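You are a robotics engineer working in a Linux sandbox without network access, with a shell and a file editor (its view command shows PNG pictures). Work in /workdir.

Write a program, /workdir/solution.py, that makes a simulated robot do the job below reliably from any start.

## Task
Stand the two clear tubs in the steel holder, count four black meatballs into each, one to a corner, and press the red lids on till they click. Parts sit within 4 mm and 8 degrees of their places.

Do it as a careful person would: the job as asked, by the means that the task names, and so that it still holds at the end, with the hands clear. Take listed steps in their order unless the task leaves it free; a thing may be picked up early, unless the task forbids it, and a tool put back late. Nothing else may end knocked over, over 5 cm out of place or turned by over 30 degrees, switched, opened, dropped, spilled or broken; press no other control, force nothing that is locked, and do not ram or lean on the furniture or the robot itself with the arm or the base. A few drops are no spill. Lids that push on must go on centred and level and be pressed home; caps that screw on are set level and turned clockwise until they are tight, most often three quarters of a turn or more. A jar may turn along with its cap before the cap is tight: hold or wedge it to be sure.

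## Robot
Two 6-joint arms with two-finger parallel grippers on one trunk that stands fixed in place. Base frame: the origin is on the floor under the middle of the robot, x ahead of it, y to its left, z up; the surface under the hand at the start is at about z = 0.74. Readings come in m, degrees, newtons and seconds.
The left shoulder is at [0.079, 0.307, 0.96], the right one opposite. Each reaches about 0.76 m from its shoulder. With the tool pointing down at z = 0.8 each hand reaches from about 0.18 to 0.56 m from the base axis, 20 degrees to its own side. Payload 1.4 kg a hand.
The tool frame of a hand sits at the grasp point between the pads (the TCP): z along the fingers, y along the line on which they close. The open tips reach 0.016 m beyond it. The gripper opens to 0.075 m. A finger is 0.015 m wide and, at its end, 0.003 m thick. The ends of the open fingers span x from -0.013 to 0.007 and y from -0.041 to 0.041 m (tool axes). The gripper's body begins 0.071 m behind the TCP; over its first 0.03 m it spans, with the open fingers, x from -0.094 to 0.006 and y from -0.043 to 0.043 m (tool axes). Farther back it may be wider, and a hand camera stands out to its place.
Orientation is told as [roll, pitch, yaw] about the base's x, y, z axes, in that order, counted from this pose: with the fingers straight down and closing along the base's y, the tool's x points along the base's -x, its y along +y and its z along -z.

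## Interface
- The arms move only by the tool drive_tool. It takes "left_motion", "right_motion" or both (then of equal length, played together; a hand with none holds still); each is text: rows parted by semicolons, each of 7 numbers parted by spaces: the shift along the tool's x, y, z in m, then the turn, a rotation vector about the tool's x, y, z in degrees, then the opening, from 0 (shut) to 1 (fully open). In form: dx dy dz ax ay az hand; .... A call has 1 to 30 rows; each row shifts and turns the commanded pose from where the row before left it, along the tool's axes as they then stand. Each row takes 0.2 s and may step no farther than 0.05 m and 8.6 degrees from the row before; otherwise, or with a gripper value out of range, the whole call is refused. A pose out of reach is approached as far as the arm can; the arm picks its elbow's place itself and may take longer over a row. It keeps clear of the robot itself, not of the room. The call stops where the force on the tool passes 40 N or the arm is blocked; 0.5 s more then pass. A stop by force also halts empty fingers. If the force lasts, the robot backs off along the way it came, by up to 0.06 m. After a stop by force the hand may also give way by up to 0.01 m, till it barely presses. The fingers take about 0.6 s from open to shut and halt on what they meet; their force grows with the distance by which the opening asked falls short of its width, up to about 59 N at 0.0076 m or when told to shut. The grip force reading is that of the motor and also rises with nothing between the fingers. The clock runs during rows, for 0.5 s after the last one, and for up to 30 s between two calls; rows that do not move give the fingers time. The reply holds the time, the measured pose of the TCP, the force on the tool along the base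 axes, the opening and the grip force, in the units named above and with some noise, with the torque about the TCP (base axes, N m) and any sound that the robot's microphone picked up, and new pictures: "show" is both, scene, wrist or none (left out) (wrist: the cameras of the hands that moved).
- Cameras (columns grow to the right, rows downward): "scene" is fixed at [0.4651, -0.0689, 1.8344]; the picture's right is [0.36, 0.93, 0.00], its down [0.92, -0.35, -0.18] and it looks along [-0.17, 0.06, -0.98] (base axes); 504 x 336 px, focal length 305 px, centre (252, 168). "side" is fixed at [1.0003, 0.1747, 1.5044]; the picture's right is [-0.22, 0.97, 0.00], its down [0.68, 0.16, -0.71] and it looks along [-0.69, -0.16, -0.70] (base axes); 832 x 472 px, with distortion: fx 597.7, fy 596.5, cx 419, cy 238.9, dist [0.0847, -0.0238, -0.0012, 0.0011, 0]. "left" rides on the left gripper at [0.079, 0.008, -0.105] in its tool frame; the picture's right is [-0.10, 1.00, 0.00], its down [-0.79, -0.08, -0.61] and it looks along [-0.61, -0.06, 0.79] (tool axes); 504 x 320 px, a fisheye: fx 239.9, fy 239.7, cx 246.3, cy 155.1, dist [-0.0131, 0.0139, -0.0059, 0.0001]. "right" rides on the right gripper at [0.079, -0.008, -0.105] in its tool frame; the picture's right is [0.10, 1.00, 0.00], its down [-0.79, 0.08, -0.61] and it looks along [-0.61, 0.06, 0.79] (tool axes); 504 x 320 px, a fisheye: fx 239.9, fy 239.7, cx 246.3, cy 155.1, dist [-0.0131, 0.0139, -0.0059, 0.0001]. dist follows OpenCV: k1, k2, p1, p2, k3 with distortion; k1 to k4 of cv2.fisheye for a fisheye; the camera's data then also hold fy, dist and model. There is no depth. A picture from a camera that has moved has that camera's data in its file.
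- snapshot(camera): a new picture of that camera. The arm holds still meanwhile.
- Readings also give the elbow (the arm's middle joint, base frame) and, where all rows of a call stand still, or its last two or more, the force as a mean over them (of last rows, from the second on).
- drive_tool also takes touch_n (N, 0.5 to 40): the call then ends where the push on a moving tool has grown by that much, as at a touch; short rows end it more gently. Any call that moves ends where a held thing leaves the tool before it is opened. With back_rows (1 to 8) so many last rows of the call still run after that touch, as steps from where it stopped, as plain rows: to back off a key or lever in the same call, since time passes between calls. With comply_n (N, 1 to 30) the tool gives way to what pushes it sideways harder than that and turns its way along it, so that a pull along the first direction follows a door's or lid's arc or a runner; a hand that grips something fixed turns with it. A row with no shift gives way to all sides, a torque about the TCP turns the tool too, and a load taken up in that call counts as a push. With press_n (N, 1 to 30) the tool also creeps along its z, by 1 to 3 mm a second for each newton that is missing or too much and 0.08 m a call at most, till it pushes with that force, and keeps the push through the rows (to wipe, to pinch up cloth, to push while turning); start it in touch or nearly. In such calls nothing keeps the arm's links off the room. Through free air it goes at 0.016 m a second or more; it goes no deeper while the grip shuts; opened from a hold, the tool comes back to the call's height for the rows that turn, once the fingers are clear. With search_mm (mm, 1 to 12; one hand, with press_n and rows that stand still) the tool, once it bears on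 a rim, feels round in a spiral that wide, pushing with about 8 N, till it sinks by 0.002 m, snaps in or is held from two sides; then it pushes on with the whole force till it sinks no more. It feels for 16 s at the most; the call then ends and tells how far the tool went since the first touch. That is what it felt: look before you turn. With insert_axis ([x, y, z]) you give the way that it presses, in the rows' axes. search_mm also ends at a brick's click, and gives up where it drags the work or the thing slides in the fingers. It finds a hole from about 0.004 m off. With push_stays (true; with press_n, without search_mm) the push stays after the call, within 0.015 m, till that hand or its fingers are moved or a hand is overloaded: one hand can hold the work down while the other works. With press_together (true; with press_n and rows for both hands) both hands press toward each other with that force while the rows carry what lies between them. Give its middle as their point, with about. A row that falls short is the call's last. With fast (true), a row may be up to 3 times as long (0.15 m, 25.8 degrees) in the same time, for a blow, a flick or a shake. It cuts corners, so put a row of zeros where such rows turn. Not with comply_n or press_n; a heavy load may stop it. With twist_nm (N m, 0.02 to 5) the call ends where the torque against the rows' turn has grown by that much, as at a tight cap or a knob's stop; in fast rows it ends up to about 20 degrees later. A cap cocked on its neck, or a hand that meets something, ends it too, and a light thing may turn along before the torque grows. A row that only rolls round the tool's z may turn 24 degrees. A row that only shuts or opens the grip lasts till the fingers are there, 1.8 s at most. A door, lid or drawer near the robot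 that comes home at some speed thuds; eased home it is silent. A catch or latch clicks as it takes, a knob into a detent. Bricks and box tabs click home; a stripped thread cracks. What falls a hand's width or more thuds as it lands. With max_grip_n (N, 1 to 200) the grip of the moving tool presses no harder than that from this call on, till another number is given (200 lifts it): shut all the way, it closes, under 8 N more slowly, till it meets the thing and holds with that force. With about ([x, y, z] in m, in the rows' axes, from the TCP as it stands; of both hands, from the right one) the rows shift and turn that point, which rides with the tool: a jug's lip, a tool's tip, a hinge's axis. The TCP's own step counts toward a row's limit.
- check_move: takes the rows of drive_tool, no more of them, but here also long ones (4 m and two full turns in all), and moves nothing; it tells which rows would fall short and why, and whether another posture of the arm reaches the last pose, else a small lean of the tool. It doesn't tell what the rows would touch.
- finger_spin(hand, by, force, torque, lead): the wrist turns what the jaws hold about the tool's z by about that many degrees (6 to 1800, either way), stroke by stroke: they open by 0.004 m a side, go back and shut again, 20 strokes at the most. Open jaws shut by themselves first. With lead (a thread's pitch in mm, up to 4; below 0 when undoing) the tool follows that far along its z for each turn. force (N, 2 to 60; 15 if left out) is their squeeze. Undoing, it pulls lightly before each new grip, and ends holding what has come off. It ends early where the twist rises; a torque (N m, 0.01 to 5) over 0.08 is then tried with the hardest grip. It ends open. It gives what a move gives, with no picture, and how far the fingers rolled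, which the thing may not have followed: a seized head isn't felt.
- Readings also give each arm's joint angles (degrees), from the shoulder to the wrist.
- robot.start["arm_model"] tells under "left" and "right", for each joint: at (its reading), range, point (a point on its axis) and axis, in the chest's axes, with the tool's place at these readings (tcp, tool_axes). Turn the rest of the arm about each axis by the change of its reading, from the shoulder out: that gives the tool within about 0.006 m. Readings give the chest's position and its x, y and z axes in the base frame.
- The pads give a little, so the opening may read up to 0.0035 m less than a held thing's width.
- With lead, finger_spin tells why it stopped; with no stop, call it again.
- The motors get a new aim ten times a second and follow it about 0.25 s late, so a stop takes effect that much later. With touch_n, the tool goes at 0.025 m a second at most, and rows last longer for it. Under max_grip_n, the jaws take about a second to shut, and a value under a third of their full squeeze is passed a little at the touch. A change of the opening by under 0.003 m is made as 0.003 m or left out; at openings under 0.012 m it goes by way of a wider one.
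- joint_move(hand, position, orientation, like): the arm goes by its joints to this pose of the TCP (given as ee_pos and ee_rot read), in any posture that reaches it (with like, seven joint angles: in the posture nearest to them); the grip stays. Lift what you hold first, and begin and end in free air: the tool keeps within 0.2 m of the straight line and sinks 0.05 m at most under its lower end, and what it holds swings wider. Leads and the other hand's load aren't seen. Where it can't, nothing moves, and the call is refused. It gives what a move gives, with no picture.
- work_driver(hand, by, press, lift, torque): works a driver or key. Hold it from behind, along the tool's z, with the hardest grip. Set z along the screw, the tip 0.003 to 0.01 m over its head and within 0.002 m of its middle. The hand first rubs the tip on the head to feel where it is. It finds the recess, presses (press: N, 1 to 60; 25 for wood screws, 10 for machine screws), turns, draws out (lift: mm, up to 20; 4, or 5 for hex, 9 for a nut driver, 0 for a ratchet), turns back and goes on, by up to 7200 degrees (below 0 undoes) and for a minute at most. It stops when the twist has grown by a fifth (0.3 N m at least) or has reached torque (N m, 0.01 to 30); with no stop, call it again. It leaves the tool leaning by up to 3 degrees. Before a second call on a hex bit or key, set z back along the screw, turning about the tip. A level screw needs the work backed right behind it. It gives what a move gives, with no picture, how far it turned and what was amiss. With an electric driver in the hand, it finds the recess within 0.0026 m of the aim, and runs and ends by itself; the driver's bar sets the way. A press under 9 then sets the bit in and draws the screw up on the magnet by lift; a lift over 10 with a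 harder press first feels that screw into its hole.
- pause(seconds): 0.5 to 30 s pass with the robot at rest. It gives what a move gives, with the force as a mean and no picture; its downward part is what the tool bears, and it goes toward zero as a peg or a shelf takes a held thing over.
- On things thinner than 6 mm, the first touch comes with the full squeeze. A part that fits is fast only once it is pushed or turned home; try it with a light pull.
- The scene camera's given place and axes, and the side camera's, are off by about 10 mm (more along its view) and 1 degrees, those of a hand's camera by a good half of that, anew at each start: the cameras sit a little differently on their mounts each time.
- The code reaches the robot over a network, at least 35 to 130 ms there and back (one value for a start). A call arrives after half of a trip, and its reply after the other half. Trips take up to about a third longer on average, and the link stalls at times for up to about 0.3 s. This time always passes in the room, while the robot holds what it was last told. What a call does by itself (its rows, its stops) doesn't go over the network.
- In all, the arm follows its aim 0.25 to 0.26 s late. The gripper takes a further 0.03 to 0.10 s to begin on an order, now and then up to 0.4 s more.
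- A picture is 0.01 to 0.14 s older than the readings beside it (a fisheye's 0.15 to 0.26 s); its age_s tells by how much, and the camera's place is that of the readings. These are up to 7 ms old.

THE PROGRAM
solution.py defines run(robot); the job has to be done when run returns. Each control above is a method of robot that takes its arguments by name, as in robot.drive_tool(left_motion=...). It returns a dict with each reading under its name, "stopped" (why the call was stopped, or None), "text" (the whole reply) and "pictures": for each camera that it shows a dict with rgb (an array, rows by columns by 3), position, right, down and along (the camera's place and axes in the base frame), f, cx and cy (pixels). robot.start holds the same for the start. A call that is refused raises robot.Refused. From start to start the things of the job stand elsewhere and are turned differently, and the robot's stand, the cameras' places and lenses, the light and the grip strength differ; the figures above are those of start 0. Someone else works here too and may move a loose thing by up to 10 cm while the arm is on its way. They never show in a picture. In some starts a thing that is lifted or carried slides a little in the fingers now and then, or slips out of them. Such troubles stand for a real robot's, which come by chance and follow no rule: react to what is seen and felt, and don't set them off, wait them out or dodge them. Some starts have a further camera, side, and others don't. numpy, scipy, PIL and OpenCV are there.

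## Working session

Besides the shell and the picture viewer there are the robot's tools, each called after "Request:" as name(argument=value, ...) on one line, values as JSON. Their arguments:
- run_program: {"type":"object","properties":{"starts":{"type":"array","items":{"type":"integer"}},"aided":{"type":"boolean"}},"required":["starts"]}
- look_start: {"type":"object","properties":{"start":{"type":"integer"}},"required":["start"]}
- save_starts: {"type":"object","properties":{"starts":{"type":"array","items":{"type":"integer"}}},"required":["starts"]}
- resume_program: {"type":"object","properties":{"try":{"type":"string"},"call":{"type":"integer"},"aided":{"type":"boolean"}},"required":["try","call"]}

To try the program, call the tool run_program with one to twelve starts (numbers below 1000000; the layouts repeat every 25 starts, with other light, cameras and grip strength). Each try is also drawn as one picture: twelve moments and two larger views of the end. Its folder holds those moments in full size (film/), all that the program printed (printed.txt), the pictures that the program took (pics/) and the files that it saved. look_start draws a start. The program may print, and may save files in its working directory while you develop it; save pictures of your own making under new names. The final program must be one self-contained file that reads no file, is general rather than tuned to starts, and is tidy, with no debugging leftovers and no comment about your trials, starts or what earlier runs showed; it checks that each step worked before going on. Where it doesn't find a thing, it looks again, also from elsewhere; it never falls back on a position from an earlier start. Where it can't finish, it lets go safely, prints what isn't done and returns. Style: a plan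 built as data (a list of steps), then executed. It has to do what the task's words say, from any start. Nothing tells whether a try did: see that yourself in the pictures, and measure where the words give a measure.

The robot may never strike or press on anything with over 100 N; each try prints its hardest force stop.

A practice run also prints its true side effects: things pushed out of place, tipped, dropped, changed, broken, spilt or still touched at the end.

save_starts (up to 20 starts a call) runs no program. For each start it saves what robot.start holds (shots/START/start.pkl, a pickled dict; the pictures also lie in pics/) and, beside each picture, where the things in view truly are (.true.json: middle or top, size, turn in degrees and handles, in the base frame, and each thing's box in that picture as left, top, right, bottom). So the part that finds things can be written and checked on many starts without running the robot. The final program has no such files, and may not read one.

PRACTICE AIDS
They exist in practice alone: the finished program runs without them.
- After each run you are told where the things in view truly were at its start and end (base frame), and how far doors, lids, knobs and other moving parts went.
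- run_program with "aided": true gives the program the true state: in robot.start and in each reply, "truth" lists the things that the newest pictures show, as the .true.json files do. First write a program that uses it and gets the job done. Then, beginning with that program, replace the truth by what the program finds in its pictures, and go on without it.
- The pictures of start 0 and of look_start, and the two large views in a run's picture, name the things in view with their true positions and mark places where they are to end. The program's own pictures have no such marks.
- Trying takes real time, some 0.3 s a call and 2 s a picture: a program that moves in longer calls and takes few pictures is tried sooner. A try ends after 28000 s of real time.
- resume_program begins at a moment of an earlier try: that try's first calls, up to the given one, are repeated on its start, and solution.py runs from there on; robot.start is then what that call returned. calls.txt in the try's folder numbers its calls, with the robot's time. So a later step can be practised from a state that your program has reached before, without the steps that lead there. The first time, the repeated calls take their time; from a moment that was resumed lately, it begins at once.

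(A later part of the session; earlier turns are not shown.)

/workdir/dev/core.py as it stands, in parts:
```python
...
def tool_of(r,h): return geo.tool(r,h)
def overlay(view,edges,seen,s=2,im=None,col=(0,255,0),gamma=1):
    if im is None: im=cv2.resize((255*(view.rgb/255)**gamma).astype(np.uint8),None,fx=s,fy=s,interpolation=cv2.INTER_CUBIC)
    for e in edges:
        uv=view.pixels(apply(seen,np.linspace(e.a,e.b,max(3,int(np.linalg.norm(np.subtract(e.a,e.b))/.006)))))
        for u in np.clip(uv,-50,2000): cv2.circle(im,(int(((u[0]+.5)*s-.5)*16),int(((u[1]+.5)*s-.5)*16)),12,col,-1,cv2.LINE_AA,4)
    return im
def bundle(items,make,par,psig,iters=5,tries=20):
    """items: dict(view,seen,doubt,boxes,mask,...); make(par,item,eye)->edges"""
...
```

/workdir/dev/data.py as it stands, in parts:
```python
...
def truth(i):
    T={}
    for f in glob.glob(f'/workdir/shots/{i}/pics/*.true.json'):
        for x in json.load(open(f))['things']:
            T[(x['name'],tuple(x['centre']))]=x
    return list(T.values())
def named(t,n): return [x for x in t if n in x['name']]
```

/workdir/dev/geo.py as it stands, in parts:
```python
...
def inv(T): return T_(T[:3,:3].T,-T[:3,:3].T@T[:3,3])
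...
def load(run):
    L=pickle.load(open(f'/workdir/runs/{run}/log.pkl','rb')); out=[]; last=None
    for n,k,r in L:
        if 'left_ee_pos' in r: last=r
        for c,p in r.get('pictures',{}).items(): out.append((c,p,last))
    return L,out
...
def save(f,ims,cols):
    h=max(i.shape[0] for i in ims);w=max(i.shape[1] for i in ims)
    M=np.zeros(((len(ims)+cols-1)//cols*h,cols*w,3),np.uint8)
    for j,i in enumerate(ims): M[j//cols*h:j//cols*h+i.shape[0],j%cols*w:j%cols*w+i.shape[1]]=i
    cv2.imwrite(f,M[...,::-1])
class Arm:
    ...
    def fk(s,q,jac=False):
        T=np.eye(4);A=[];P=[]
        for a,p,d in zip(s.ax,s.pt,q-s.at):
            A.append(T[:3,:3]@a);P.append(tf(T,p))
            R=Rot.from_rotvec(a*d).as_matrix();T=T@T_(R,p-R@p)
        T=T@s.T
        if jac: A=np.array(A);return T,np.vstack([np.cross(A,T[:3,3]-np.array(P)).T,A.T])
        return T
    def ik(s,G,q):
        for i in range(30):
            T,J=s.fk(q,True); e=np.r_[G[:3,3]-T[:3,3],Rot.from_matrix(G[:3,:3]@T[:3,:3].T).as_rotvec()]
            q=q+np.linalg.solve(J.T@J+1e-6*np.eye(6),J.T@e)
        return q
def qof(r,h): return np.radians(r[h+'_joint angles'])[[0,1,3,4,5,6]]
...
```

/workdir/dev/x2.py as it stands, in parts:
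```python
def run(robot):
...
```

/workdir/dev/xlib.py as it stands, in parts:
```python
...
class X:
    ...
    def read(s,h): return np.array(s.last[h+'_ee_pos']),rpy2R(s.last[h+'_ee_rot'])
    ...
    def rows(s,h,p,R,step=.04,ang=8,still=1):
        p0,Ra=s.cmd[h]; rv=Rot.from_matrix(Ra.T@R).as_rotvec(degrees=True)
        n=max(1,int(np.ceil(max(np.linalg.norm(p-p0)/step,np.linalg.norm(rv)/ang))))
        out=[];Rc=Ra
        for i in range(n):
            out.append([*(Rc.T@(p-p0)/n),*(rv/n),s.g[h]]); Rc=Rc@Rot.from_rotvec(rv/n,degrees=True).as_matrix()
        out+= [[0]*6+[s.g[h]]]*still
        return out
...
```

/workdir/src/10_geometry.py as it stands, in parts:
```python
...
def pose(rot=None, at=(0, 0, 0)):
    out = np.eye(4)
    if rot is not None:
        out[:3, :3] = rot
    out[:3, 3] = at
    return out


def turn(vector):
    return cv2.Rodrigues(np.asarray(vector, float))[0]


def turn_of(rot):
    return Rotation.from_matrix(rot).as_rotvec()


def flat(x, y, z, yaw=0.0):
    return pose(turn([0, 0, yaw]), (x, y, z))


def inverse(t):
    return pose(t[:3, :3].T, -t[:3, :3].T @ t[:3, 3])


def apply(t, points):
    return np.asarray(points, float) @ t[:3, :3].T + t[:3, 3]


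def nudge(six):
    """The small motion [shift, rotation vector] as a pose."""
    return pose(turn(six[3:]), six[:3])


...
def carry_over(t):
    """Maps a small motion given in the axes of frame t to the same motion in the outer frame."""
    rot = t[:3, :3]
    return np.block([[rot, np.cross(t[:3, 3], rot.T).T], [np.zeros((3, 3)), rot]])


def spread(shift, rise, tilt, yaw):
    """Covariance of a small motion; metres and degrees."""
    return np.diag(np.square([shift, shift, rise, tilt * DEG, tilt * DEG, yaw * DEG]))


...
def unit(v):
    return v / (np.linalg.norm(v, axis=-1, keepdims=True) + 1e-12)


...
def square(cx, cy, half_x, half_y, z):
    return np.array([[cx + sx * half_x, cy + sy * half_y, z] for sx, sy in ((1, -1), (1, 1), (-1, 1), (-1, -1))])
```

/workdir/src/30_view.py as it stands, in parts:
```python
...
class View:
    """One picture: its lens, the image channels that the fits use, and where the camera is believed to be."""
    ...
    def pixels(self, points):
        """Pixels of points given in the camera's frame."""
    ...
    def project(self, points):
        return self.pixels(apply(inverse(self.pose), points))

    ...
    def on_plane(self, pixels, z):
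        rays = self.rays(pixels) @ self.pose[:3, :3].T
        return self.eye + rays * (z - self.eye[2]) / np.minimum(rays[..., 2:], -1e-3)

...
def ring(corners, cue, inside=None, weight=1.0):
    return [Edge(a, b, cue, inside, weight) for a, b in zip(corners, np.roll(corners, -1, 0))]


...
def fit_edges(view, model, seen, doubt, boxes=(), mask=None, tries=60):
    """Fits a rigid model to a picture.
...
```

```bash
cd /workdir; cat > src/20_sizes.py <<'E'
# ---------------------------------------------------------------- sizes of the things, in metres
# The station frame lies on the board under the middle of the holder: x along the holder, y from label to tray.

TABLE_HEIGHT = 0.74
BOARD_THICKNESS = 0.010
BOARD = (0.040, 0.008, 0.170, 0.190)            # middle x, y and half sizes
TRAY = (-0.008, 0.1315, 0.113, 0.057)
TRAY_RIM = 0.016
PLATE = (0.0, 0.0, 0.095, 0.0525)
PLATE_TOP = 0.008
LABEL = (0.0, -0.043, 0.045, 0.0073)
POCKETS = ((-0.048, 0.008), (0.048, 0.008))
POCKET_OUTER, POCKET_INNER, POCKET_RIM = 0.0375, 0.0355, 0.018

# A finger's outline in tool axes, y counted outward from its pad: front edge from the tip up, then the back edge.
FINGER_FRONT = np.array([[6.0, 2.3, 16.0], [6.1, 7.3, -12.0], [6.0, 23.6, -50.9], [6.0, 25.5, -64.0]]) / 1000
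FINGER_BACK = np.array([[-5.6, 0.0, 16.0], [-56.2, 2.3, -42.5]]) / 1000
RACK = np.array([[7.6, -33.0, -64.6], [8.1, -11.5, -64.7]]) / 1000
FULL_OPENING = 0.075


E
cat > src/40_models.py <<'E'
# ---------------------------------------------------------------- what the things look like

def on_finger(points, side, opening):
    return (points + [0, opening / 2, 0]) * [1, side, 1]


def gripper_edges(hand, opening):
    """The dark outline of the fingers. The rack sits on the finger at the robot's own side."""
    edges, outer = [], 1 if hand == "left" else -1
    for side in (1, -1):
        front, back = on_finger(FINGER_FRONT, side, opening), on_finger(FINGER_BACK, side, opening)
        inside = on_finger(np.array([-0.01, 0.008, -0.04]), side, opening)
        end = back[0] + (0.7 if side == outer else 1.0) * (back[1] - back[0])
        edges += [Edge(a, b, "dark", inside) for a, b in ((front[0], front[1]), (front[1], front[2]), (back[0], end))]
    if opening > 0.06:
        rack = on_finger(RACK, outer, opening)
        edges.append(Edge(rack[0], rack[1], "dark", rack[0] - 0.01 * UP))
    return edges


def cover(view, mask, points, margin=2):
    """Clears the convex outline of points (camera frame) in mask."""
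    hull = cv2.convexHull(np.clip(view.pixels(points), -2000, 2000).round().astype(np.int32))
    cv2.fillConvexPoly(mask, hull, 0)
    cv2.polylines(mask, [hull], True, 0, 2 * margin + 1)


def gripper_mask(view, mount, opening):
    mask, seen = view.lens.copy(), inverse(mount)
    for side in (1, -1):
        front = on_finger(FINGER_FRONT, side, opening)
        back = on_finger(FINGER_BACK[0] + np.outer([0, 0.5, 1.3], FINGER_BACK[1] - FINGER_BACK[0]), side, opening)
        cover(view, mask, apply(seen, np.r_[front[:2], back[:2]]))
        cover(view, mask, apply(seen, np.r_[front[1:], back[1:]]))
    half = max(0.045, opening / 2 + 0.026)
    body = itertools.product((-0.094, 0.009), np.linspace(-half, half, 9), (-0.063, -0.1, -0.2))
    cover(view, mask, apply(seen, list(body)))
    return mask


def slab(place, bottom, top, frame=np.eye(4)):
    x, y, half_x, half_y = place
    return frame, np.array([x - half_x, y - half_y, bottom]), np.array([x + half_x, y + half_y, top])


def holder_boxes():
    middle, half = (POCKET_OUTER + POCKET_INNER) / 2, (POCKET_OUTER - POCKET_INNER) / 2
    boxes = [slab(PLATE, 0, PLATE_TOP)]
    for (x, y), side in itertools.product(POCKETS, (1, -1)):
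        boxes.append(slab((x + side * middle, y, half, POCKET_OUTER), 0, POCKET_RIM))
        boxes.append(slab((x, y + side * middle, POCKET_OUTER, half), 0, POCKET_RIM))
    return boxes


def station_edges(eye):
    edges = ring(square(*LABEL, PLATE_TOP), "red", np.array([*LABEL[:2], PLATE_TOP]), 2.0)
    edges += ring(square(*PLATE, PLATE_TOP), "step") + ring(square(*PLATE, 0), "step", weight=0.3)
    for x, y in POCKETS:
        for half, z in itertools.product((POCKET_OUTER, POCKET_INNER), (POCKET_RIM, PLATE_TOP)):
            edges += ring(square(x, y, half, half, z), "step", weight=0.5)
    for edge in ring(square(*TRAY, TRAY_RIM), "line", weight=0.5):
        corner = 0.018 * unit(edge.b - edge.a)
        edges.append(edge._replace(a=edge.a + corner, b=edge.b - corner))
    return edges + ring(square(*BOARD, 0), "step", weight=0.4)


E
cat > src/50_find.py <<'E'
# ---------------------------------------------------------------- finding things in a picture

def red_mask(view, level=0.35):
    return (view.red > level * view.light) & (view.red > 14) & (view.free > 0)


def label_ends(view, z):
    """The pixels at both ends of each red patch that has about the shape of the holder's label at height z."""
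    patches, count = ndimage.label(ndimage.binary_closing(red_mask(view, 0.15), np.ones((3, 3))))
    found = []
    for index in np.flatnonzero(np.bincount(patches.ravel())[1:] > 25) + 1:
        spots = view.on_plane(view.grid[patches == index], z)
        corners = cv2.boxPoints(cv2.minAreaRect(spots[:, :2].astype(np.float32)))
        sides = np.linalg.norm(corners - np.roll(corners, -1, 0), axis=1)
        corners = np.roll(corners, -sides[:2].argmin(), 0)
        if 0.7 < sides.max() / (2 * LABEL[2]) < 1.35 and 0.35 < sides.min() / (2 * LABEL[3]) < 1.9:
            found.append(view.project([[*corners[:2].mean(0), z], [*corners[2:].mean(0), z]]))
    return found


def pin_to_label(view, seen, doubt, ends):
    """The station's pose in the camera's frame, and its doubt, once the label's ends are known to lie at these pixels."""
    points = np.array([[LABEL[0] + side * LABEL[2], LABEL[1], PLATE_TOP] for side in (1, -1)])
    motion = np.zeros(6)
    for _ in range(4):
        uv = [view.pixels(apply(seen @ nudge(motion + 1e-5 * d), points)).ravel() for d in np.eye(7, 6, -1)]
        slope = (np.array(uv[1:]) - uv[0]).T / 1e-5
        gain = doubt @ slope.T @ np.linalg.inv(slope @ doubt @ slope.T + 2.5 ** 2 * np.eye(4))
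        motion = gain @ (ends.ravel() - uv[0] + slope @ motion)
    return seen @ nudge(motion), doubt - gain @ slope @ doubt, motion @ np.linalg.solve(doubt, motion)


E
cat > dev/fit_station.py <<'E'
from core import *
import core
def mount_of(p,r,h):
    v=View(p); mount=inverse(tool_of(r,h))@v.told
    D=np.diag(np.square([.004,.004,.007,.007,.007,.007])); C=carry_over(mount)
    f=fit_edges(v,lambda e:gripper_edges(h,r[h+'_gripper_width']),inverse(mount),C@D@C.T,mask=v.lens)
    return inverse(f.pose)
def station(i):
    b=data.named(data.truth(i),'holder')[0]['centre']
    k=np.round((np.array(b[:2])-[.4293,-.0472])/.035355); return flat(*(np.array([.4293,-.0472])+k*.035355),.75,-135*DEG)
items=[]
for run,i in(('004_start1',1),('004_start7',7),('004_start16',16),('003_start6',6)):
    L,P=load(run); F=station(i)
    for h in('left','right'):
        Q=[x for x in P if x[0]==h]; mount=mount_of(Q[0][1],Q[0][2],h); nominal=inverse(tool_of(Q[0][2],h))@View(Q[0][1]).told
        for c,p,r in Q[6 if i!=6 else 2:]:
            v=View(p); v.free=gripper_mask(v,mount,r[h+'_gripper_width'])
            tool=inverse(F)@v.told@inverse(nominal); v.pose=tool@mount
            C=carry_over(pose(None,tool[:3,3]+[0,0,.08])); D=C@spread(.012,.01,4,3)@C.T
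            seen=inverse(v.pose); best=None
            for e in label_ends(v,PLATE_TOP):
                for ee in(e,e[::-1]):
                    o=pin_to_label(v,seen,D,ee)
                    if o[2]<25 and(best is None or o[2]<best[2]): best=o
            I=dict(view=v,seen=seen,doubt=D,h=h,r=r,run=run,mount=mount,tool=tool,F=F,model=L[0][2]['arm_model'][h],label=best is not None)
            if best: f=fit_edges(v,station_edges,best[0],best[1],holder_boxes()); I.update(seen=f.pose,doubt=spread(.003,.003,.7,.7)); I['fit']=f; items.append(I)
print(len(items),np.array([I['fit'].support for I in items]))
def setp(p):
    core.TRAY=tuple(p[:4]); core.TRAY_RIM=p[4]; core.PLATE_TOP=p[5]; core.LABEL=tuple(p[6:10]); core.POCKETS=((p[10]-p[11],p[12]),(p[10]+p[11],p[12])); core.POCKET_OUTER,core.POCKET_INNER,core.POCKET_RIM=p[13:16]; core.BOARD=tuple(p[16:20])
def make(p,I,eye): setp(p); return station_edges(eye)
def boxes(p): setp(p); return holder_boxes()
par=np.r_[TRAY,TRAY_RIM,PLATE_TOP,LABEL,0,.048,.008,POCKET_OUTER,POCKET_INNER,POCKET_RIM,BOARD]
for I in items: I['boxes']=boxes; I['min']=.5
par,sd=bundle(items,make,par,np.full(len(par),.002),5); print((par*1e3).round(2).tolist(),sd*1e3)
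save('/tmp/a.png',[overlay(I['view'],make(par,I,None),I['fit'].pose,1.5) for I in items[::len(items)//6][:6]],2)
pickle.dump([dict(h=I['h'],run=I['run'],q=geo.qof(I['r'],I['h']),r={k:v for k,v in I['r'].items() if k not in('pictures',)},model=I['model'],F=I['F'],read=I['F']@I['tool'],true=I['F']@inverse(I['fit'].pose)@inverse(I['mount']),cov=I['fit'].doubt,sup=I['fit'].support) for I in items],open('/tmp/poses.pkl','wb'))
E
cd dev; time python3 fit_station.py
```

```text
141 [0.77 0.78 0.78 0.78 0.8  0.75 0.79 0.8  0.83 0.76 0.78 0.77 0.76 0.78 0.78 0.75 0.78 0.78 0.77 0.76 0.78 0.8  0.79 0.84 0.82 0.83 0.83 0.81 0.82 0.83 0.77 0.79 0.82 0.81 0.81 0.83 0.8  0.8  0.83
 0.8  0.8  0.78 0.79 0.81 0.84 0.84 0.75 0.79 0.75 0.77 0.72 0.8  0.78 0.76 0.78 0.79 0.75 0.79 0.76 0.79 0.8  0.79 0.75 0.79 0.75 0.79 0.75 0.75 0.8  0.76 0.75 0.81 0.82 0.81 0.75 0.77 0.78 0.73
 0.76 0.79 0.74 0.79 0.78 0.76 0.76 0.73 0.76 0.74 0.8  0.8  0.79 0.8  0.77 0.79 0.78 0.73 0.74 0.78 0.77 0.73 0.75 0.74 0.74 0.74 0.77 0.77 0.76 0.82 0.8  0.82 0.8  0.77 0.81 0.81 0.75 0.77 0.79
 0.8  0.81 0.81 0.77 0.78 0.83 0.79 0.8  0.78 0.8  0.81 0.8  0.82 0.78 0.73 0.69 0.81 0.79 0.46 0.75 0.77 0.79 0.79 0.75]
0 141 support 0.78 rms 0.69
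1 141 support 0.82 rms 0.57
2 141 support 0.83 rms 0.50
3 141 support 0.84 rms 0.44
4 141 support 0.84 rms 0.42
[-10.64, 134.41, 113.9, 58.17, 18.74, 8.79, -0.12, -42.36, 45.24, 7.54, 0.16, 48.61, 8.17, 37.35, 37.08, 18.42, 41.16, 9.1, 171.92, 192.95] [0.09 0.1  0.08 0.06 0.12 0.08 0.05 0.02 0.04 0.01 0.03 0.02 0.02 0.02 0.02 0.09 0.07 0.09 0.08 0.1 ]
real	1m44.590s
user	1m38.147s
sys	0m7.575s
```

View /tmp/a.png

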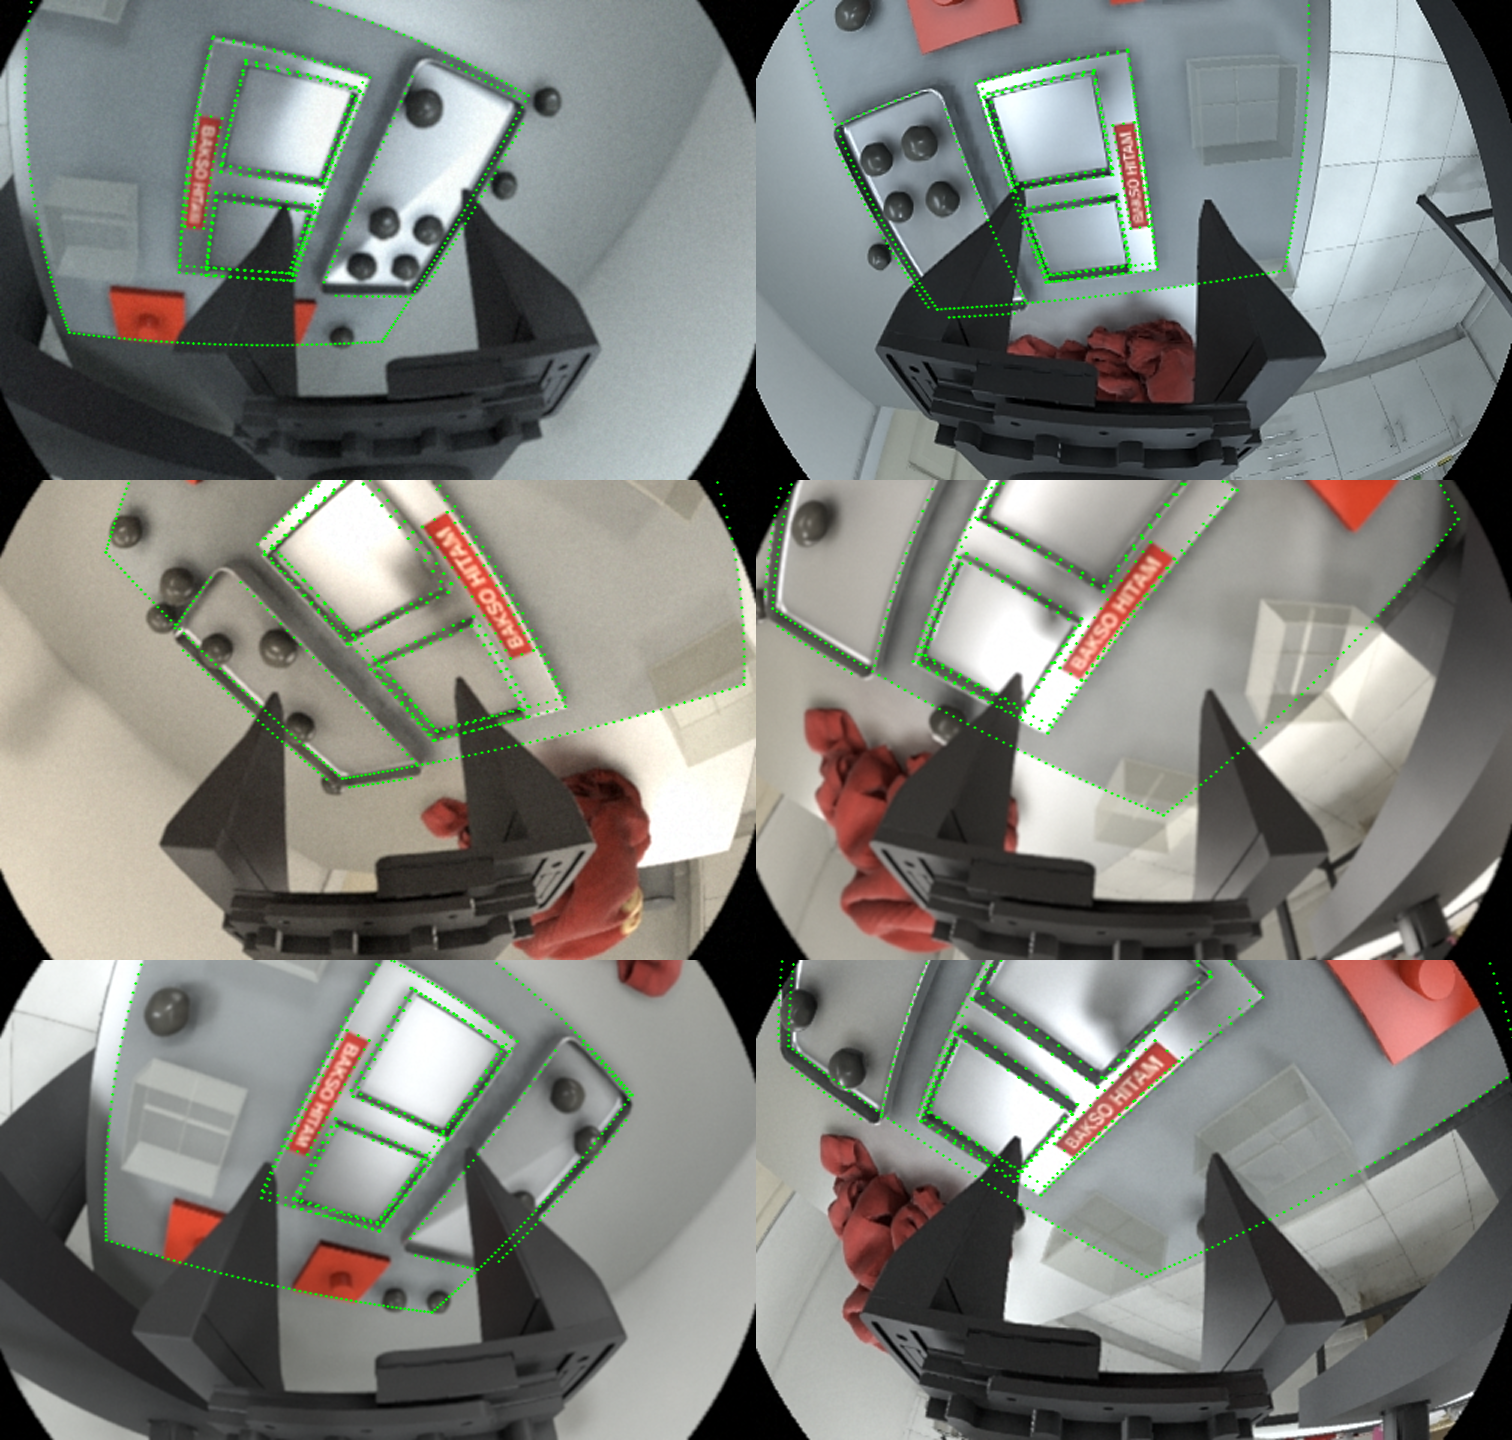

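```bash
cd /workdir; python3 - <<'E'
p='src/40_models.py'; s=open(p).read()
a=s.index("def station_edges(eye):")
s=s[:a]+'''def walls(place, bottom, top, eye, outward=1):
    """Top and bottom edges of those of a rectangle's four walls whose face is turned to the eye."""
    edges = []
    for high, low in zip(ring(square(*place, top), "step"), ring(square(*place, bottom), "step", weight=0.6)):
        if outward * np.cross(unit(high.b - high.a), UP) @ unit(eye - high.a) > 0.08:
            edges += [high, low]
    return edges


def station_edges(eye):
    edges = ring(square(*LABEL, PLATE_TOP), "red", np.array([*LABEL[:2], PLATE_TOP]), 2.0)
    edges += ring(square(*PLATE, PLATE_TOP), "step") + walls(PLATE, 0, PLATE_TOP, eye)[1::2]
    for (x, y), (half, outward) in itertools.product(POCKETS, ((POCKET_OUTER, 1), (POCKET_INNER, -1))):
        edges += walls((x, y, half, half), PLATE_TOP, POCKET_RIM, eye, outward)
    for edge in ring(square(*TRAY, TRAY_RIM), "line", weight=0.5):
        corner = 0.018 * unit(edge.b - edge.a)
        edges.append(edge._replace(a=edge.a + corner, b=edge.b - corner))
    board = ring(square(*BOARD, 0), "step") + walls(BOARD, -BOARD_THICKNESS, 0, eye)[1::2]
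    return edges + [edge._replace(weight=0.4) for edge in board]


'''
open(p,'w').write(s)
p='dev/fit_station.py'; s=open(p).read()
s=s.replace("par,sd=bundle(items,make,par,np.full(len(par),.002),5)","sg=np.full(len(par),.002); sg[[15,18,19,10]]=1e-6\npar,sd=bundle(items,make,par,sg,5)").replace("print(len(items),np.array([I['fit'].support for I in items]))","")
open(p,'w').write(s)
E
cd dev; export OMP_NUM_THREADS=1 OPENBLAS_NUM_THREADS=1; time python3 fit_station.py
cat > arm_err.py <<'E'
from core import *
D=pickle.load(open('/tmp/poses.pkl','rb'))
for run in('004_start1','004_start7','004_start16'):
  for h in('left','right'):
    S=[d for d in D if d['run']==run and d['h']==h and d['sup']>.6]; A=geo.Arm(S[0]['model'])
    e=np.array([np.r_[d['true'][:3,3]-d['read'][:3,3],turn_of(d['true'][:3,:3]@d['read'][:3,:3].T)] for d in S])
    print(run,h,len(S),'mean',e.mean(0)*U,'sd',e.std(0)*U)
    dq=np.array([np.linalg.solve(A.fk(d['q'],True)[1],x) for d,x in zip(S,e)])
    print('    dq mean',np.degrees(dq.mean(0)),'sd',np.degrees(dq.std(0)))
    def fit(cols,name):
        M=np.concatenate([cols(d) for d in S]); W=np.tile([1e3,1e3,1e3,200,200,200],len(S))
        c=np.linalg.solve((M.T*W**2)@M+np.eye(M.shape[1])/.1**2,(M.T*W**2)@e.ravel()); r=(e.ravel()-M@c).reshape(-1,6)
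        print('   ',name,'res',r.std(0)*U,'c',c*57.3)
    J=lambda d:A.fk(d['q'],True)[1]
    Tl=lambda d:np.kron(np.eye(2),d['read'][:3,:3])
    fit(J,'joint')
    fit(Tl,'tool')
    fit(lambda d:np.c_[J(d),Tl(d)],'joint+tool')
E
python3 arm_err.py
```

```text
0 141 support 0.80 rms 0.69
1 141 support 0.82 rms 0.60
2 141 support 0.83 rms 0.58
3 141 support 0.83 rms 0.48
4 141 support 0.83 rms 0.47
[-10.46, 133.95, 113.76, 57.79, 16.68, 7.44, -0.14, -42.4, 45.21, 7.52, 0.0, 48.58, 8.28, 38.11, 36.18, 18.0, 40.93, 7.0, 170.0, 190.0] [0.08 0.09 0.08 0.06 0.1  0.03 0.04 0.02 0.04 0.01 0.   0.02 0.03 0.02 0.02 0.   0.06 0.07 0.   0.  ]
004_start1 left 23 mean [-4.16 -1.15  4.67 -0.95 -1.73  0.49] sd [1.25 1.66 1.08 0.31 0.33 0.28]
    dq mean [ 0.68 -2.78  3.74 -2.86  0.72  1.03] sd [0.22 0.6  1.21 0.99 0.31 0.23]
    joint res [0.88 1.36 1.26 0.45 0.27 0.27] c [ 0.65 -2.55  3.37 -2.66  0.67  0.99]
    tool res [1.79 2.03 1.36 0.96 0.4  0.41] c [ 0.   -0.13 -0.29 -0.63 -1.17 -0.38]
    joint+tool res [0.85 1.33 1.22 0.42 0.17 0.29] c [ 0.79 -2.29  3.24 -2.79  0.95  0.37  0.05 -0.02 -0.08  0.34 -0.11 -0.77]
004_start1 right 23 mean [-1.72 -5.85  2.83 -0.42  1.44  1.49] sd [1.78 1.89 1.63 0.57 0.23 0.4 ]
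    dq mean [-0.72  0.14 -0.97  2.3  -0.83 -2.14] sd [0.31 0.25 0.48 0.34 0.26 0.28]
    joint res [1.55 2.09 0.97 0.3  0.27 0.35] c [-0.73 -0.   -0.65  2.05 -0.84 -2.14]
    tool res [1.77 1.97 1.41 0.82 0.41 0.35] c [ 0.25 -0.19 -0.21 -0.67  1.13 -1.43]
    joint+tool res [0.98 1.46 1.21 0.27 0.24 0.36] c [-0.77  1.37 -0.79  1.   -0.77 -1.12  0.11 -0.   -0.51 -0.08 -0.17 -1.07]
004_start7 left 15 mean [ 1.72  5.88  0.08  1.76 -0.03 -3.6 ] sd [2.3  1.69 1.52 0.61 0.47 0.37]
    dq mean [-0.2   0.71 -1.36  2.01  0.47 -3.99] sd [0.19 0.24 0.57 0.41 0.22 0.28]
    joint res [0.86 2.02 1.14 0.3  0.26 0.31] c [-0.21  0.47 -0.88  1.67  0.46 -3.97]
    tool res [1.86 1.73 1.37 0.39 0.65 0.3 ] c [ 0.14  0.3  -0.04 -0.53  0.96  3.79]
    joint+tool res [0.76 1.15 1.18 0.29 0.26 0.31] c [-0.26  1.46 -0.91  0.7   0.44 -1.78  0.08  0.08 -0.45 -0.02  0.14  2.27]
004_start7 right 23 mean [-1.36  1.6   5.53  0.09 -0.61 -1.67] sd [1.31 1.21 0.78 0.28 0.43 0.31]
    dq mean [ 0.35 -1.06  0.15  0.34  0.45  2.  ] sd [0.2  0.4  0.67 0.73 0.3  0.35]
    joint res [1.29 1.09 1.48 0.26 0.36 0.31] c [ 0.32 -0.98  0.16  0.24  0.43  1.97]
    tool res [1.08 0.94 0.98 0.41 0.37 0.32] c [ 0.01  0.12 -0.32  0.26 -0.5   1.66]
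    joint+tool res [1.   1.06 0.88 0.26 0.36 0.31] c [ 0.27 -0.22  0.46 -0.76  0.43  0.92  0.05  0.06 -0.36 -0.01 -0.02  1.01]
004_start16 left 23 mean [ 4.69 13.13 -0.36  3.3   1.91 -0.13] sd [2.14 2.33 2.91 0.43 0.3  0.26]
    dq mean [-1.23  2.53 -4.45  5.59  0.78 -1.53] sd [0.34 0.71 1.62 0.8  0.21 0.25]
    joint res [2.09 3.4  1.95 0.26 0.25 0.22] c [-1.22  1.89 -3.22  4.77  0.77 -1.54]
    tool res [5.97 2.54 2.79 1.34 1.23 0.44] c [ 0.52  0.37 -0.04  0.49  2.78  0.38]
    joint+tool res [1.08 2.74 2.55 0.28 0.26 0.22] c [-1.09  3.12 -2.86  3.1   0.86 -1.24  0.1   0.04 -0.63  0.18  0.18  0.16]
004_start16 right 22 mean [-4.11  1.32  5.42  0.59 -0.77 -4.3 ] sd [1.27 1.84 0.78 0.53 0.55 0.3 ]
    dq mean [ 0.36 -1.93  1.7  -0.8   0.67  4.65] sd [0.28 0.29 0.73 0.7  0.35 0.2 ]
    joint res [0.95 1.05 1.45 0.34 0.25 0.29] c [ 0.34 -1.81  1.57 -0.77  0.65  4.63]
    tool res [0.78 0.97 0.93 0.41 0.26 0.36] c [ 0.1   0.22 -0.33  0.51 -0.98  4.29]
    joint+tool res [0.69 0.99 0.97 0.24 0.19 0.33] c [ 0.39 -0.62  0.9  -0.85  0.68  2.12  0.09  0.1  -0.31 -0.02 -0.53  2.56]Traceback (most recent call last):
  File "/workdir/dev/fit_station.py", line 36, in <module>
    save('/tmp/a.png',[overlay(I['view'],make(par,I,None),I['fit'].pose,1.5) for I in items[::len(items)//6][:6]],2)
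                                         ~~~~^^^^^^^^^^^^
  File "/workdir/dev/fit_station.py", line 30, in make
    def make(p,I,eye): setp(p); return station_edges(eye)
                                       ~~~~~~~~~~~~~^^^^^
  File "/workdir/src/40_models.py", line 66, in station_edges
    edges += ring(square(*PLATE, PLATE_TOP), "step") + walls(PLATE, 0, PLATE_TOP, eye)[1::2]
                                                       ~~~~~^^^^^^^^^^^^^^^^^^^^^^^^^^
  File "/workdir/src/40_models.py", line 59, in walls
    if outward * np.cross(unit(high.b - high.a), UP) @ unit(eye - high.a) > 0.08:
                                                            ~~~~^~~~~~~~
TypeError: unsupported operand type(s) for -: 'NoneType' and 'float'

real	2m0.505s
user	1m51.958s
sys	0m8.912s
```

```bash
cd /workdir; python3 - <<'E'
p='src/20_sizes.py'; s=open(p).read()
for a,b in (("(0.040, 0.008, 0.170, 0.190)","(0.0405, 0.0075, 0.170, 0.190)"),("(-0.008, 0.1315, 0.113, 0.057)","(-0.0104, 0.1335, 0.1135, 0.0576)"),("TRAY_RIM = 0.016","TRAY_RIM = 0.0163"),("PLATE_TOP = 0.008","PLATE_TOP = 0.0076"),("(0.0, -0.043, 0.045, 0.0073)","(0.0, -0.0423, 0.0451, 0.0075)"),("((-0.048, 0.008), (0.048, 0.008))","((-0.0485, 0.0082), (0.0485, 0.0082))"),("0.0375, 0.0355, 0.018","0.038, 0.036, 0.018")): s=s.replace(a,b)
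open(p,'w').write(s)
p='dev/fit_station.py'; s=open(p).read()
a=s.index("def setp"); b=s.index("pickle.dump")
s=s[:a]+s[b:]
open('dev/poses.py','w').write(s)
E
cd dev; export OMP_NUM_THREADS=1 OPENBLAS_NUM_THREADS=1; python3 poses.py
cat > arm_err.py <<'E'
from core import *
D=pickle.load(open('/tmp/poses.pkl','rb'))
def grav(A,q):
    T=np.eye(4);ax=[];P=[]
    for a,p,d in zip(A.ax,A.pt,q-A.at):
        ax.append(T[:3,:3]@a);P.append(apply(T,p)); R=turn(a*d);T=T@pose(R,p-R@p)
    T=T@A.T; ms=[(1,(P[1]+P[2])/2,1.4),(2,(P[2]+P[3])/2,1.0),(3,P[4],.5),(5,apply(T,[-.04,0,-.11]),.9)]
    return np.array([sum(m*9.8*np.cross(c-P[j],[0,0,-1])@ax[j] for l,c,m in ms if l>=j) for j in range(6)])
for run in('004_start1','004_start7','004_start16'):
  L,_=load(run)
  for h in('left','right'):
    S=[d for d in D if d['run']==run and d['h']==h and d['sup']>.6]; A=geo.Arm(S[0]['model'])
    C=tool_of(L[0][2],h); cmd={}
    for n,k,r in L[1:]:
        if h+'_motion' in k:
            for w in k[h+'_motion'].split(';'):
                w=np.array(w.split(),float); C=C@pose(turn(w[3:6]*DEG),w[:3])
            cmd[r['clock']]=C
    for d in S: d['lag']=A.ik(cmd[d['r']['clock']],d['q'])-d['q']; d['g']=grav(A,d['q']); d['J']=A.fk(d['q'],True)[1]
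    e=np.array([np.r_[d['true'][:3,3]-d['read'][:3,3],turn_of(d['true'][:3,:3]@d['read'][:3,:3].T)] for d in S])
    print(run,h,len(S),'mean',e.mean(0)*U,'sd',e.std(0)*U)
    def fit(cols,name):
        M=np.concatenate([cols(d) for d in S]); W=np.tile([1e3,1e3,1e3,200,200,200],len(S))
        c=np.linalg.solve((M.T*W**2)@M+np.eye(M.shape[1])/.03**2,(M.T*W**2)@e.ravel()); r=(e.ravel()-M@c).reshape(-1,6)
        print('   ',name,'res',r.std(0)*U,'c',c*57.3)
    J=lambda d:d['J']
    Tl=lambda d:np.kron(np.eye(2),d['read'][:3,:3])[:,:3]
    B=lambda d:d['J']*np.clip(d['lag']/np.radians([.4,1.2,1,1.2,.9,1]),-1,1)
    G=lambda d:(d['J']*d['g'])[:,1:5]
    fit(lambda d:np.c_[J(d),B(d)],'joint+back')
    fit(lambda d:np.c_[J(d),G(d)],'joint+grav')
    fit(lambda d:np.c_[J(d),B(d),G(d),Tl(d)],'all')
print(np.array([d['g'] for d in S[:4]]))
E
python3 arm_err.py
```

```text
004_start1 left 23 mean [-3.45 -1.77  2.14 -0.87 -1.61  0.51] sd [1.27 1.54 1.06 0.36 0.42 0.29]
    joint+back res [0.75 1.05 1.07 0.41 0.31 0.12] c [ 0.64 -1.99  2.97 -2.64  0.65  0.99 -0.19  0.01  0.02 -0.11 -0.18 -0.25]
    joint+grav res [1.06 1.37 0.7  0.47 0.37 0.29] c [ 0.64 -2.7   2.78 -2.86  0.66  1.    0.06  0.06  0.29  0.22]
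    all res [0.68 0.88 0.7  0.36 0.28 0.12] c [ 0.69 -4.23  2.02 -2.16  0.68  1.04 -0.18 -0.08 -0.09 -0.28 -0.18 -0.25  0.16  0.14  0.79  2.02  0.02  0.02  0.32]
004_start1 right 23 mean [-1.33 -6.49 -0.16  0.11  1.43  1.51] sd [1.76 1.8  1.56 0.63 0.29 0.44]
    joint+back res [0.99 1.27 0.79 0.32 0.18 0.21] c [-1.01  0.01 -0.02  1.07 -1.21 -2.4  -0.22 -0.04  0.05 -0.28 -0.21 -0.24]
    joint+grav res [0.89 1.8  0.84 0.38 0.28 0.35] c [-1.01  0.39 -0.54  0.79 -1.3  -2.37 -0.04  0.12  0.92 -1.02]
    all res [0.8  0.77 0.7  0.29 0.18 0.21] c [-1.03  1.32  0.04  0.72 -1.2  -2.43 -0.19 -0.04  0.07 -0.25 -0.25 -0.28 -0.05 -0.1  -0.08  2.55  0.15  0.01 -0.23]
004_start7 left 16 mean [ 2.09  5.46 -2.48  1.79  0.12 -3.64] sd [2.7  1.6  1.23 0.61 0.46 0.38]
    joint+back res [1.04 1.69 0.88 0.28 0.27 0.19] c [-0.25  0.96 -1.1   1.65  0.41 -3.96 -0.21 -0.12 -0.08 -0.28 -0.03 -0.15]
    joint+grav res [1.22 1.58 0.99 0.32 0.23 0.32] c [-0.22  1.93  1.53  1.08  0.44 -4.02 -0.09 -0.55  1.48 -1.96]
    all res [0.88 0.47 0.85 0.24 0.22 0.18] c [-0.35  2.24 -0.39  1.18  0.38 -4.07 -0.22 -0.07  0.03 -0.22 -0.17 -0.2  -0.05 -0.26  0.97 -0.12  0.11 -0.03 -0.2 ]
004_start7 right 23 mean [-0.94  1.16  2.74  0.43 -0.56 -1.7 ] sd [1.43 1.14 0.77 0.28 0.36 0.36]
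    joint+back res [0.74 0.89 1.15 0.23 0.28 0.18] c [ 0.05 -0.85  0.61 -0.44  0.1   1.81 -0.19  0.12  0.14 -0.08 -0.12 -0.31]
    joint+grav res [1.02 1.05 0.47 0.24 0.3  0.36] c [ 0.09 -1.65  2.93 -0.66  0.1   1.8   0.09 -0.49  0.83  0.32]
    all res [0.67 0.83 0.54 0.19 0.28 0.19] c [ 0.02 -1.57  2.05 -0.54  0.09  1.78 -0.18  0.04  0.08 -0.09 -0.15 -0.32  0.09 -0.37  0.96  1.04  0.05  0.01  0.02]
004_start16 left 23 mean [ 5.23 12.62 -2.85  3.35  2.03 -0.12] sd [2.24 2.45 2.88 0.43 0.28 0.27]
    joint+back res [1.75 2.22 1.48 0.25 0.23 0.16] c [-1.24  2.44 -3.59  4.77  0.72 -1.55 -0.35 -0.1   0.16 -0.19 -0.13 -0.05]
    joint+grav res [1.47 3.   1.67 0.26 0.3  0.23] c [-1.24  4.32 -0.72  4.08  0.66 -1.53 -0.17 -0.62  1.94 -2.91]
    all res [0.89 1.84 1.2  0.24 0.23 0.14] c [-1.21  6.   -1.94  3.26  0.73 -1.51 -0.31 -0.11  0.06 -0.07 -0.17 -0.06 -0.21 -0.33  0.31  0.85  0.07  0.   -0.64]
004_start16 right 22 mean [-3.68  0.6   2.82  1.04 -0.7  -4.27] sd [1.28 1.96 0.63 0.52 0.52 0.32]
    joint+back res [0.89 0.98 1.03 0.36 0.22 0.15] c [ 0.04 -1.77  2.11 -1.56  0.27  4.3  -0.17  0.03 -0.07 -0.18 -0.18 -0.28]
    joint+grav res [0.94 1.22 0.65 0.39 0.25 0.3 ] c [ 0.05 -2.77  1.66 -1.71  0.19  4.36  0.11  0.1   0.55  1.55]
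    all res [0.59 0.81 0.49 0.28 0.16 0.15] c [ 0.09 -3.01  1.89 -1.24  0.28  4.33 -0.14 -0.05 -0.03 -0.17 -0.21 -0.33  0.14 -0.1   0.79  4.53  0.12 -0.02  0.13]
[[ 0.    9.82  4.82  0.19  0.01 -0.  ]
 [ 0.    9.08  5.02  0.5   0.03 -0.01]
 [ 0.    8.98  5.    0.5  -0.03  0.01]
 [ 0.    8.89  4.77  0.14 -0.03 -0.  ]]
```

```bash
cd /workdir/dev; cat > fric.py <<'E'
from core import *
exec(open('arm_err.py').read().split("for run in")[0].split("rb'))")[1])
for run in('004_start1','004_start7','004_start16'):
  L,_=load(run)
  for h in('left','right'):
    A=geo.Arm(L[0][2]['arm_model'][h]); C=tool_of(L[0][2],h); rows=[]; qc=geo.qof(L[0][2],h)
    for n,k,r in L[1:]:
        if h+'_motion' in k:
            W=[np.array(w.split(),float) for w in k[h+'_motion'].split(';')]; path=[qc]
            for w in W:
                C=C@pose(turn(w[3:6]*DEG),w[:3])
                if np.abs(w[:6]).max()>0: qc=A.ik(C,qc); path.append(qc)
            q=geo.qof(r,h)
            if len(path)>2: rows.append((path[-1]-path[-3],path[-1]-path[-2],qc-q,grav(A,q)))
    d,d1,lag,g=[np.array(x) for x in zip(*rows)]; o=''
    for j in range(6):
        m=(np.abs(d[:,j])>2.5*DEG)&(d[:,j]*d1[:,j]>0); p=m&(d[:,j]>0); n=m&(d[:,j]<0)
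        f=lambda m:'%5.2f~%.2f'%(np.degrees(lag[m,j]).mean(),np.degrees(lag[m,j]).std()) if m.any() else '    -     '
        o+=' |'+f(p)+f(n)
    print(run[4:],h[0],o)
E
python3 fric.py
```

```text
start1 l  | 0.31~0.13-0.28~0.15 | 1.48~0.36-1.95~0.37 | 0.98~0.58-1.20~0.47 | 1.34~0.43-1.41~0.37 | 1.00~0.00    -      | 0.90~0.16-0.81~0.26
start1 r  | 0.16~0.19-0.44~0.27 | 1.17~0.28-1.80~0.22 | 1.19~0.19-1.22~0.34 | 0.98~0.21-1.41~0.30 | 0.90~0.00    -      | 0.82~0.14-1.27~0.21
start7 l  | 0.24~0.08-0.16~0.07 | 1.47~0.41-1.95~0.19 | 0.92~0.23-1.86~2.98 | 2.21~2.74-1.69~0.26 |    -     -1.10~0.00 | 1.05~0.13-1.09~0.21
start7 r  | 0.13~0.10-0.30~0.11 | 1.27~0.28-1.52~0.33 | 0.83~0.22-1.23~0.21 | 1.23~0.27-1.12~0.21 | 0.90~0.00-0.80~0.00 | 0.82~0.13-0.92~0.21
start16 l  | 0.23~0.13-0.28~0.23 | 1.34~0.34-1.89~0.25 | 1.05~0.38-1.19~0.41 | 1.27~0.26-1.45~0.23 | 0.90~0.00    -      | 0.92~0.12-0.93~0.17
start16 r  | 0.04~0.12-0.13~0.17 | 1.15~0.19-1.67~0.31 | 1.13~0.32-1.07~0.34 | 0.97~0.20-1.41~0.25 | 1.00~0.00    -      | 0.56~0.18-1.06~0.16
```

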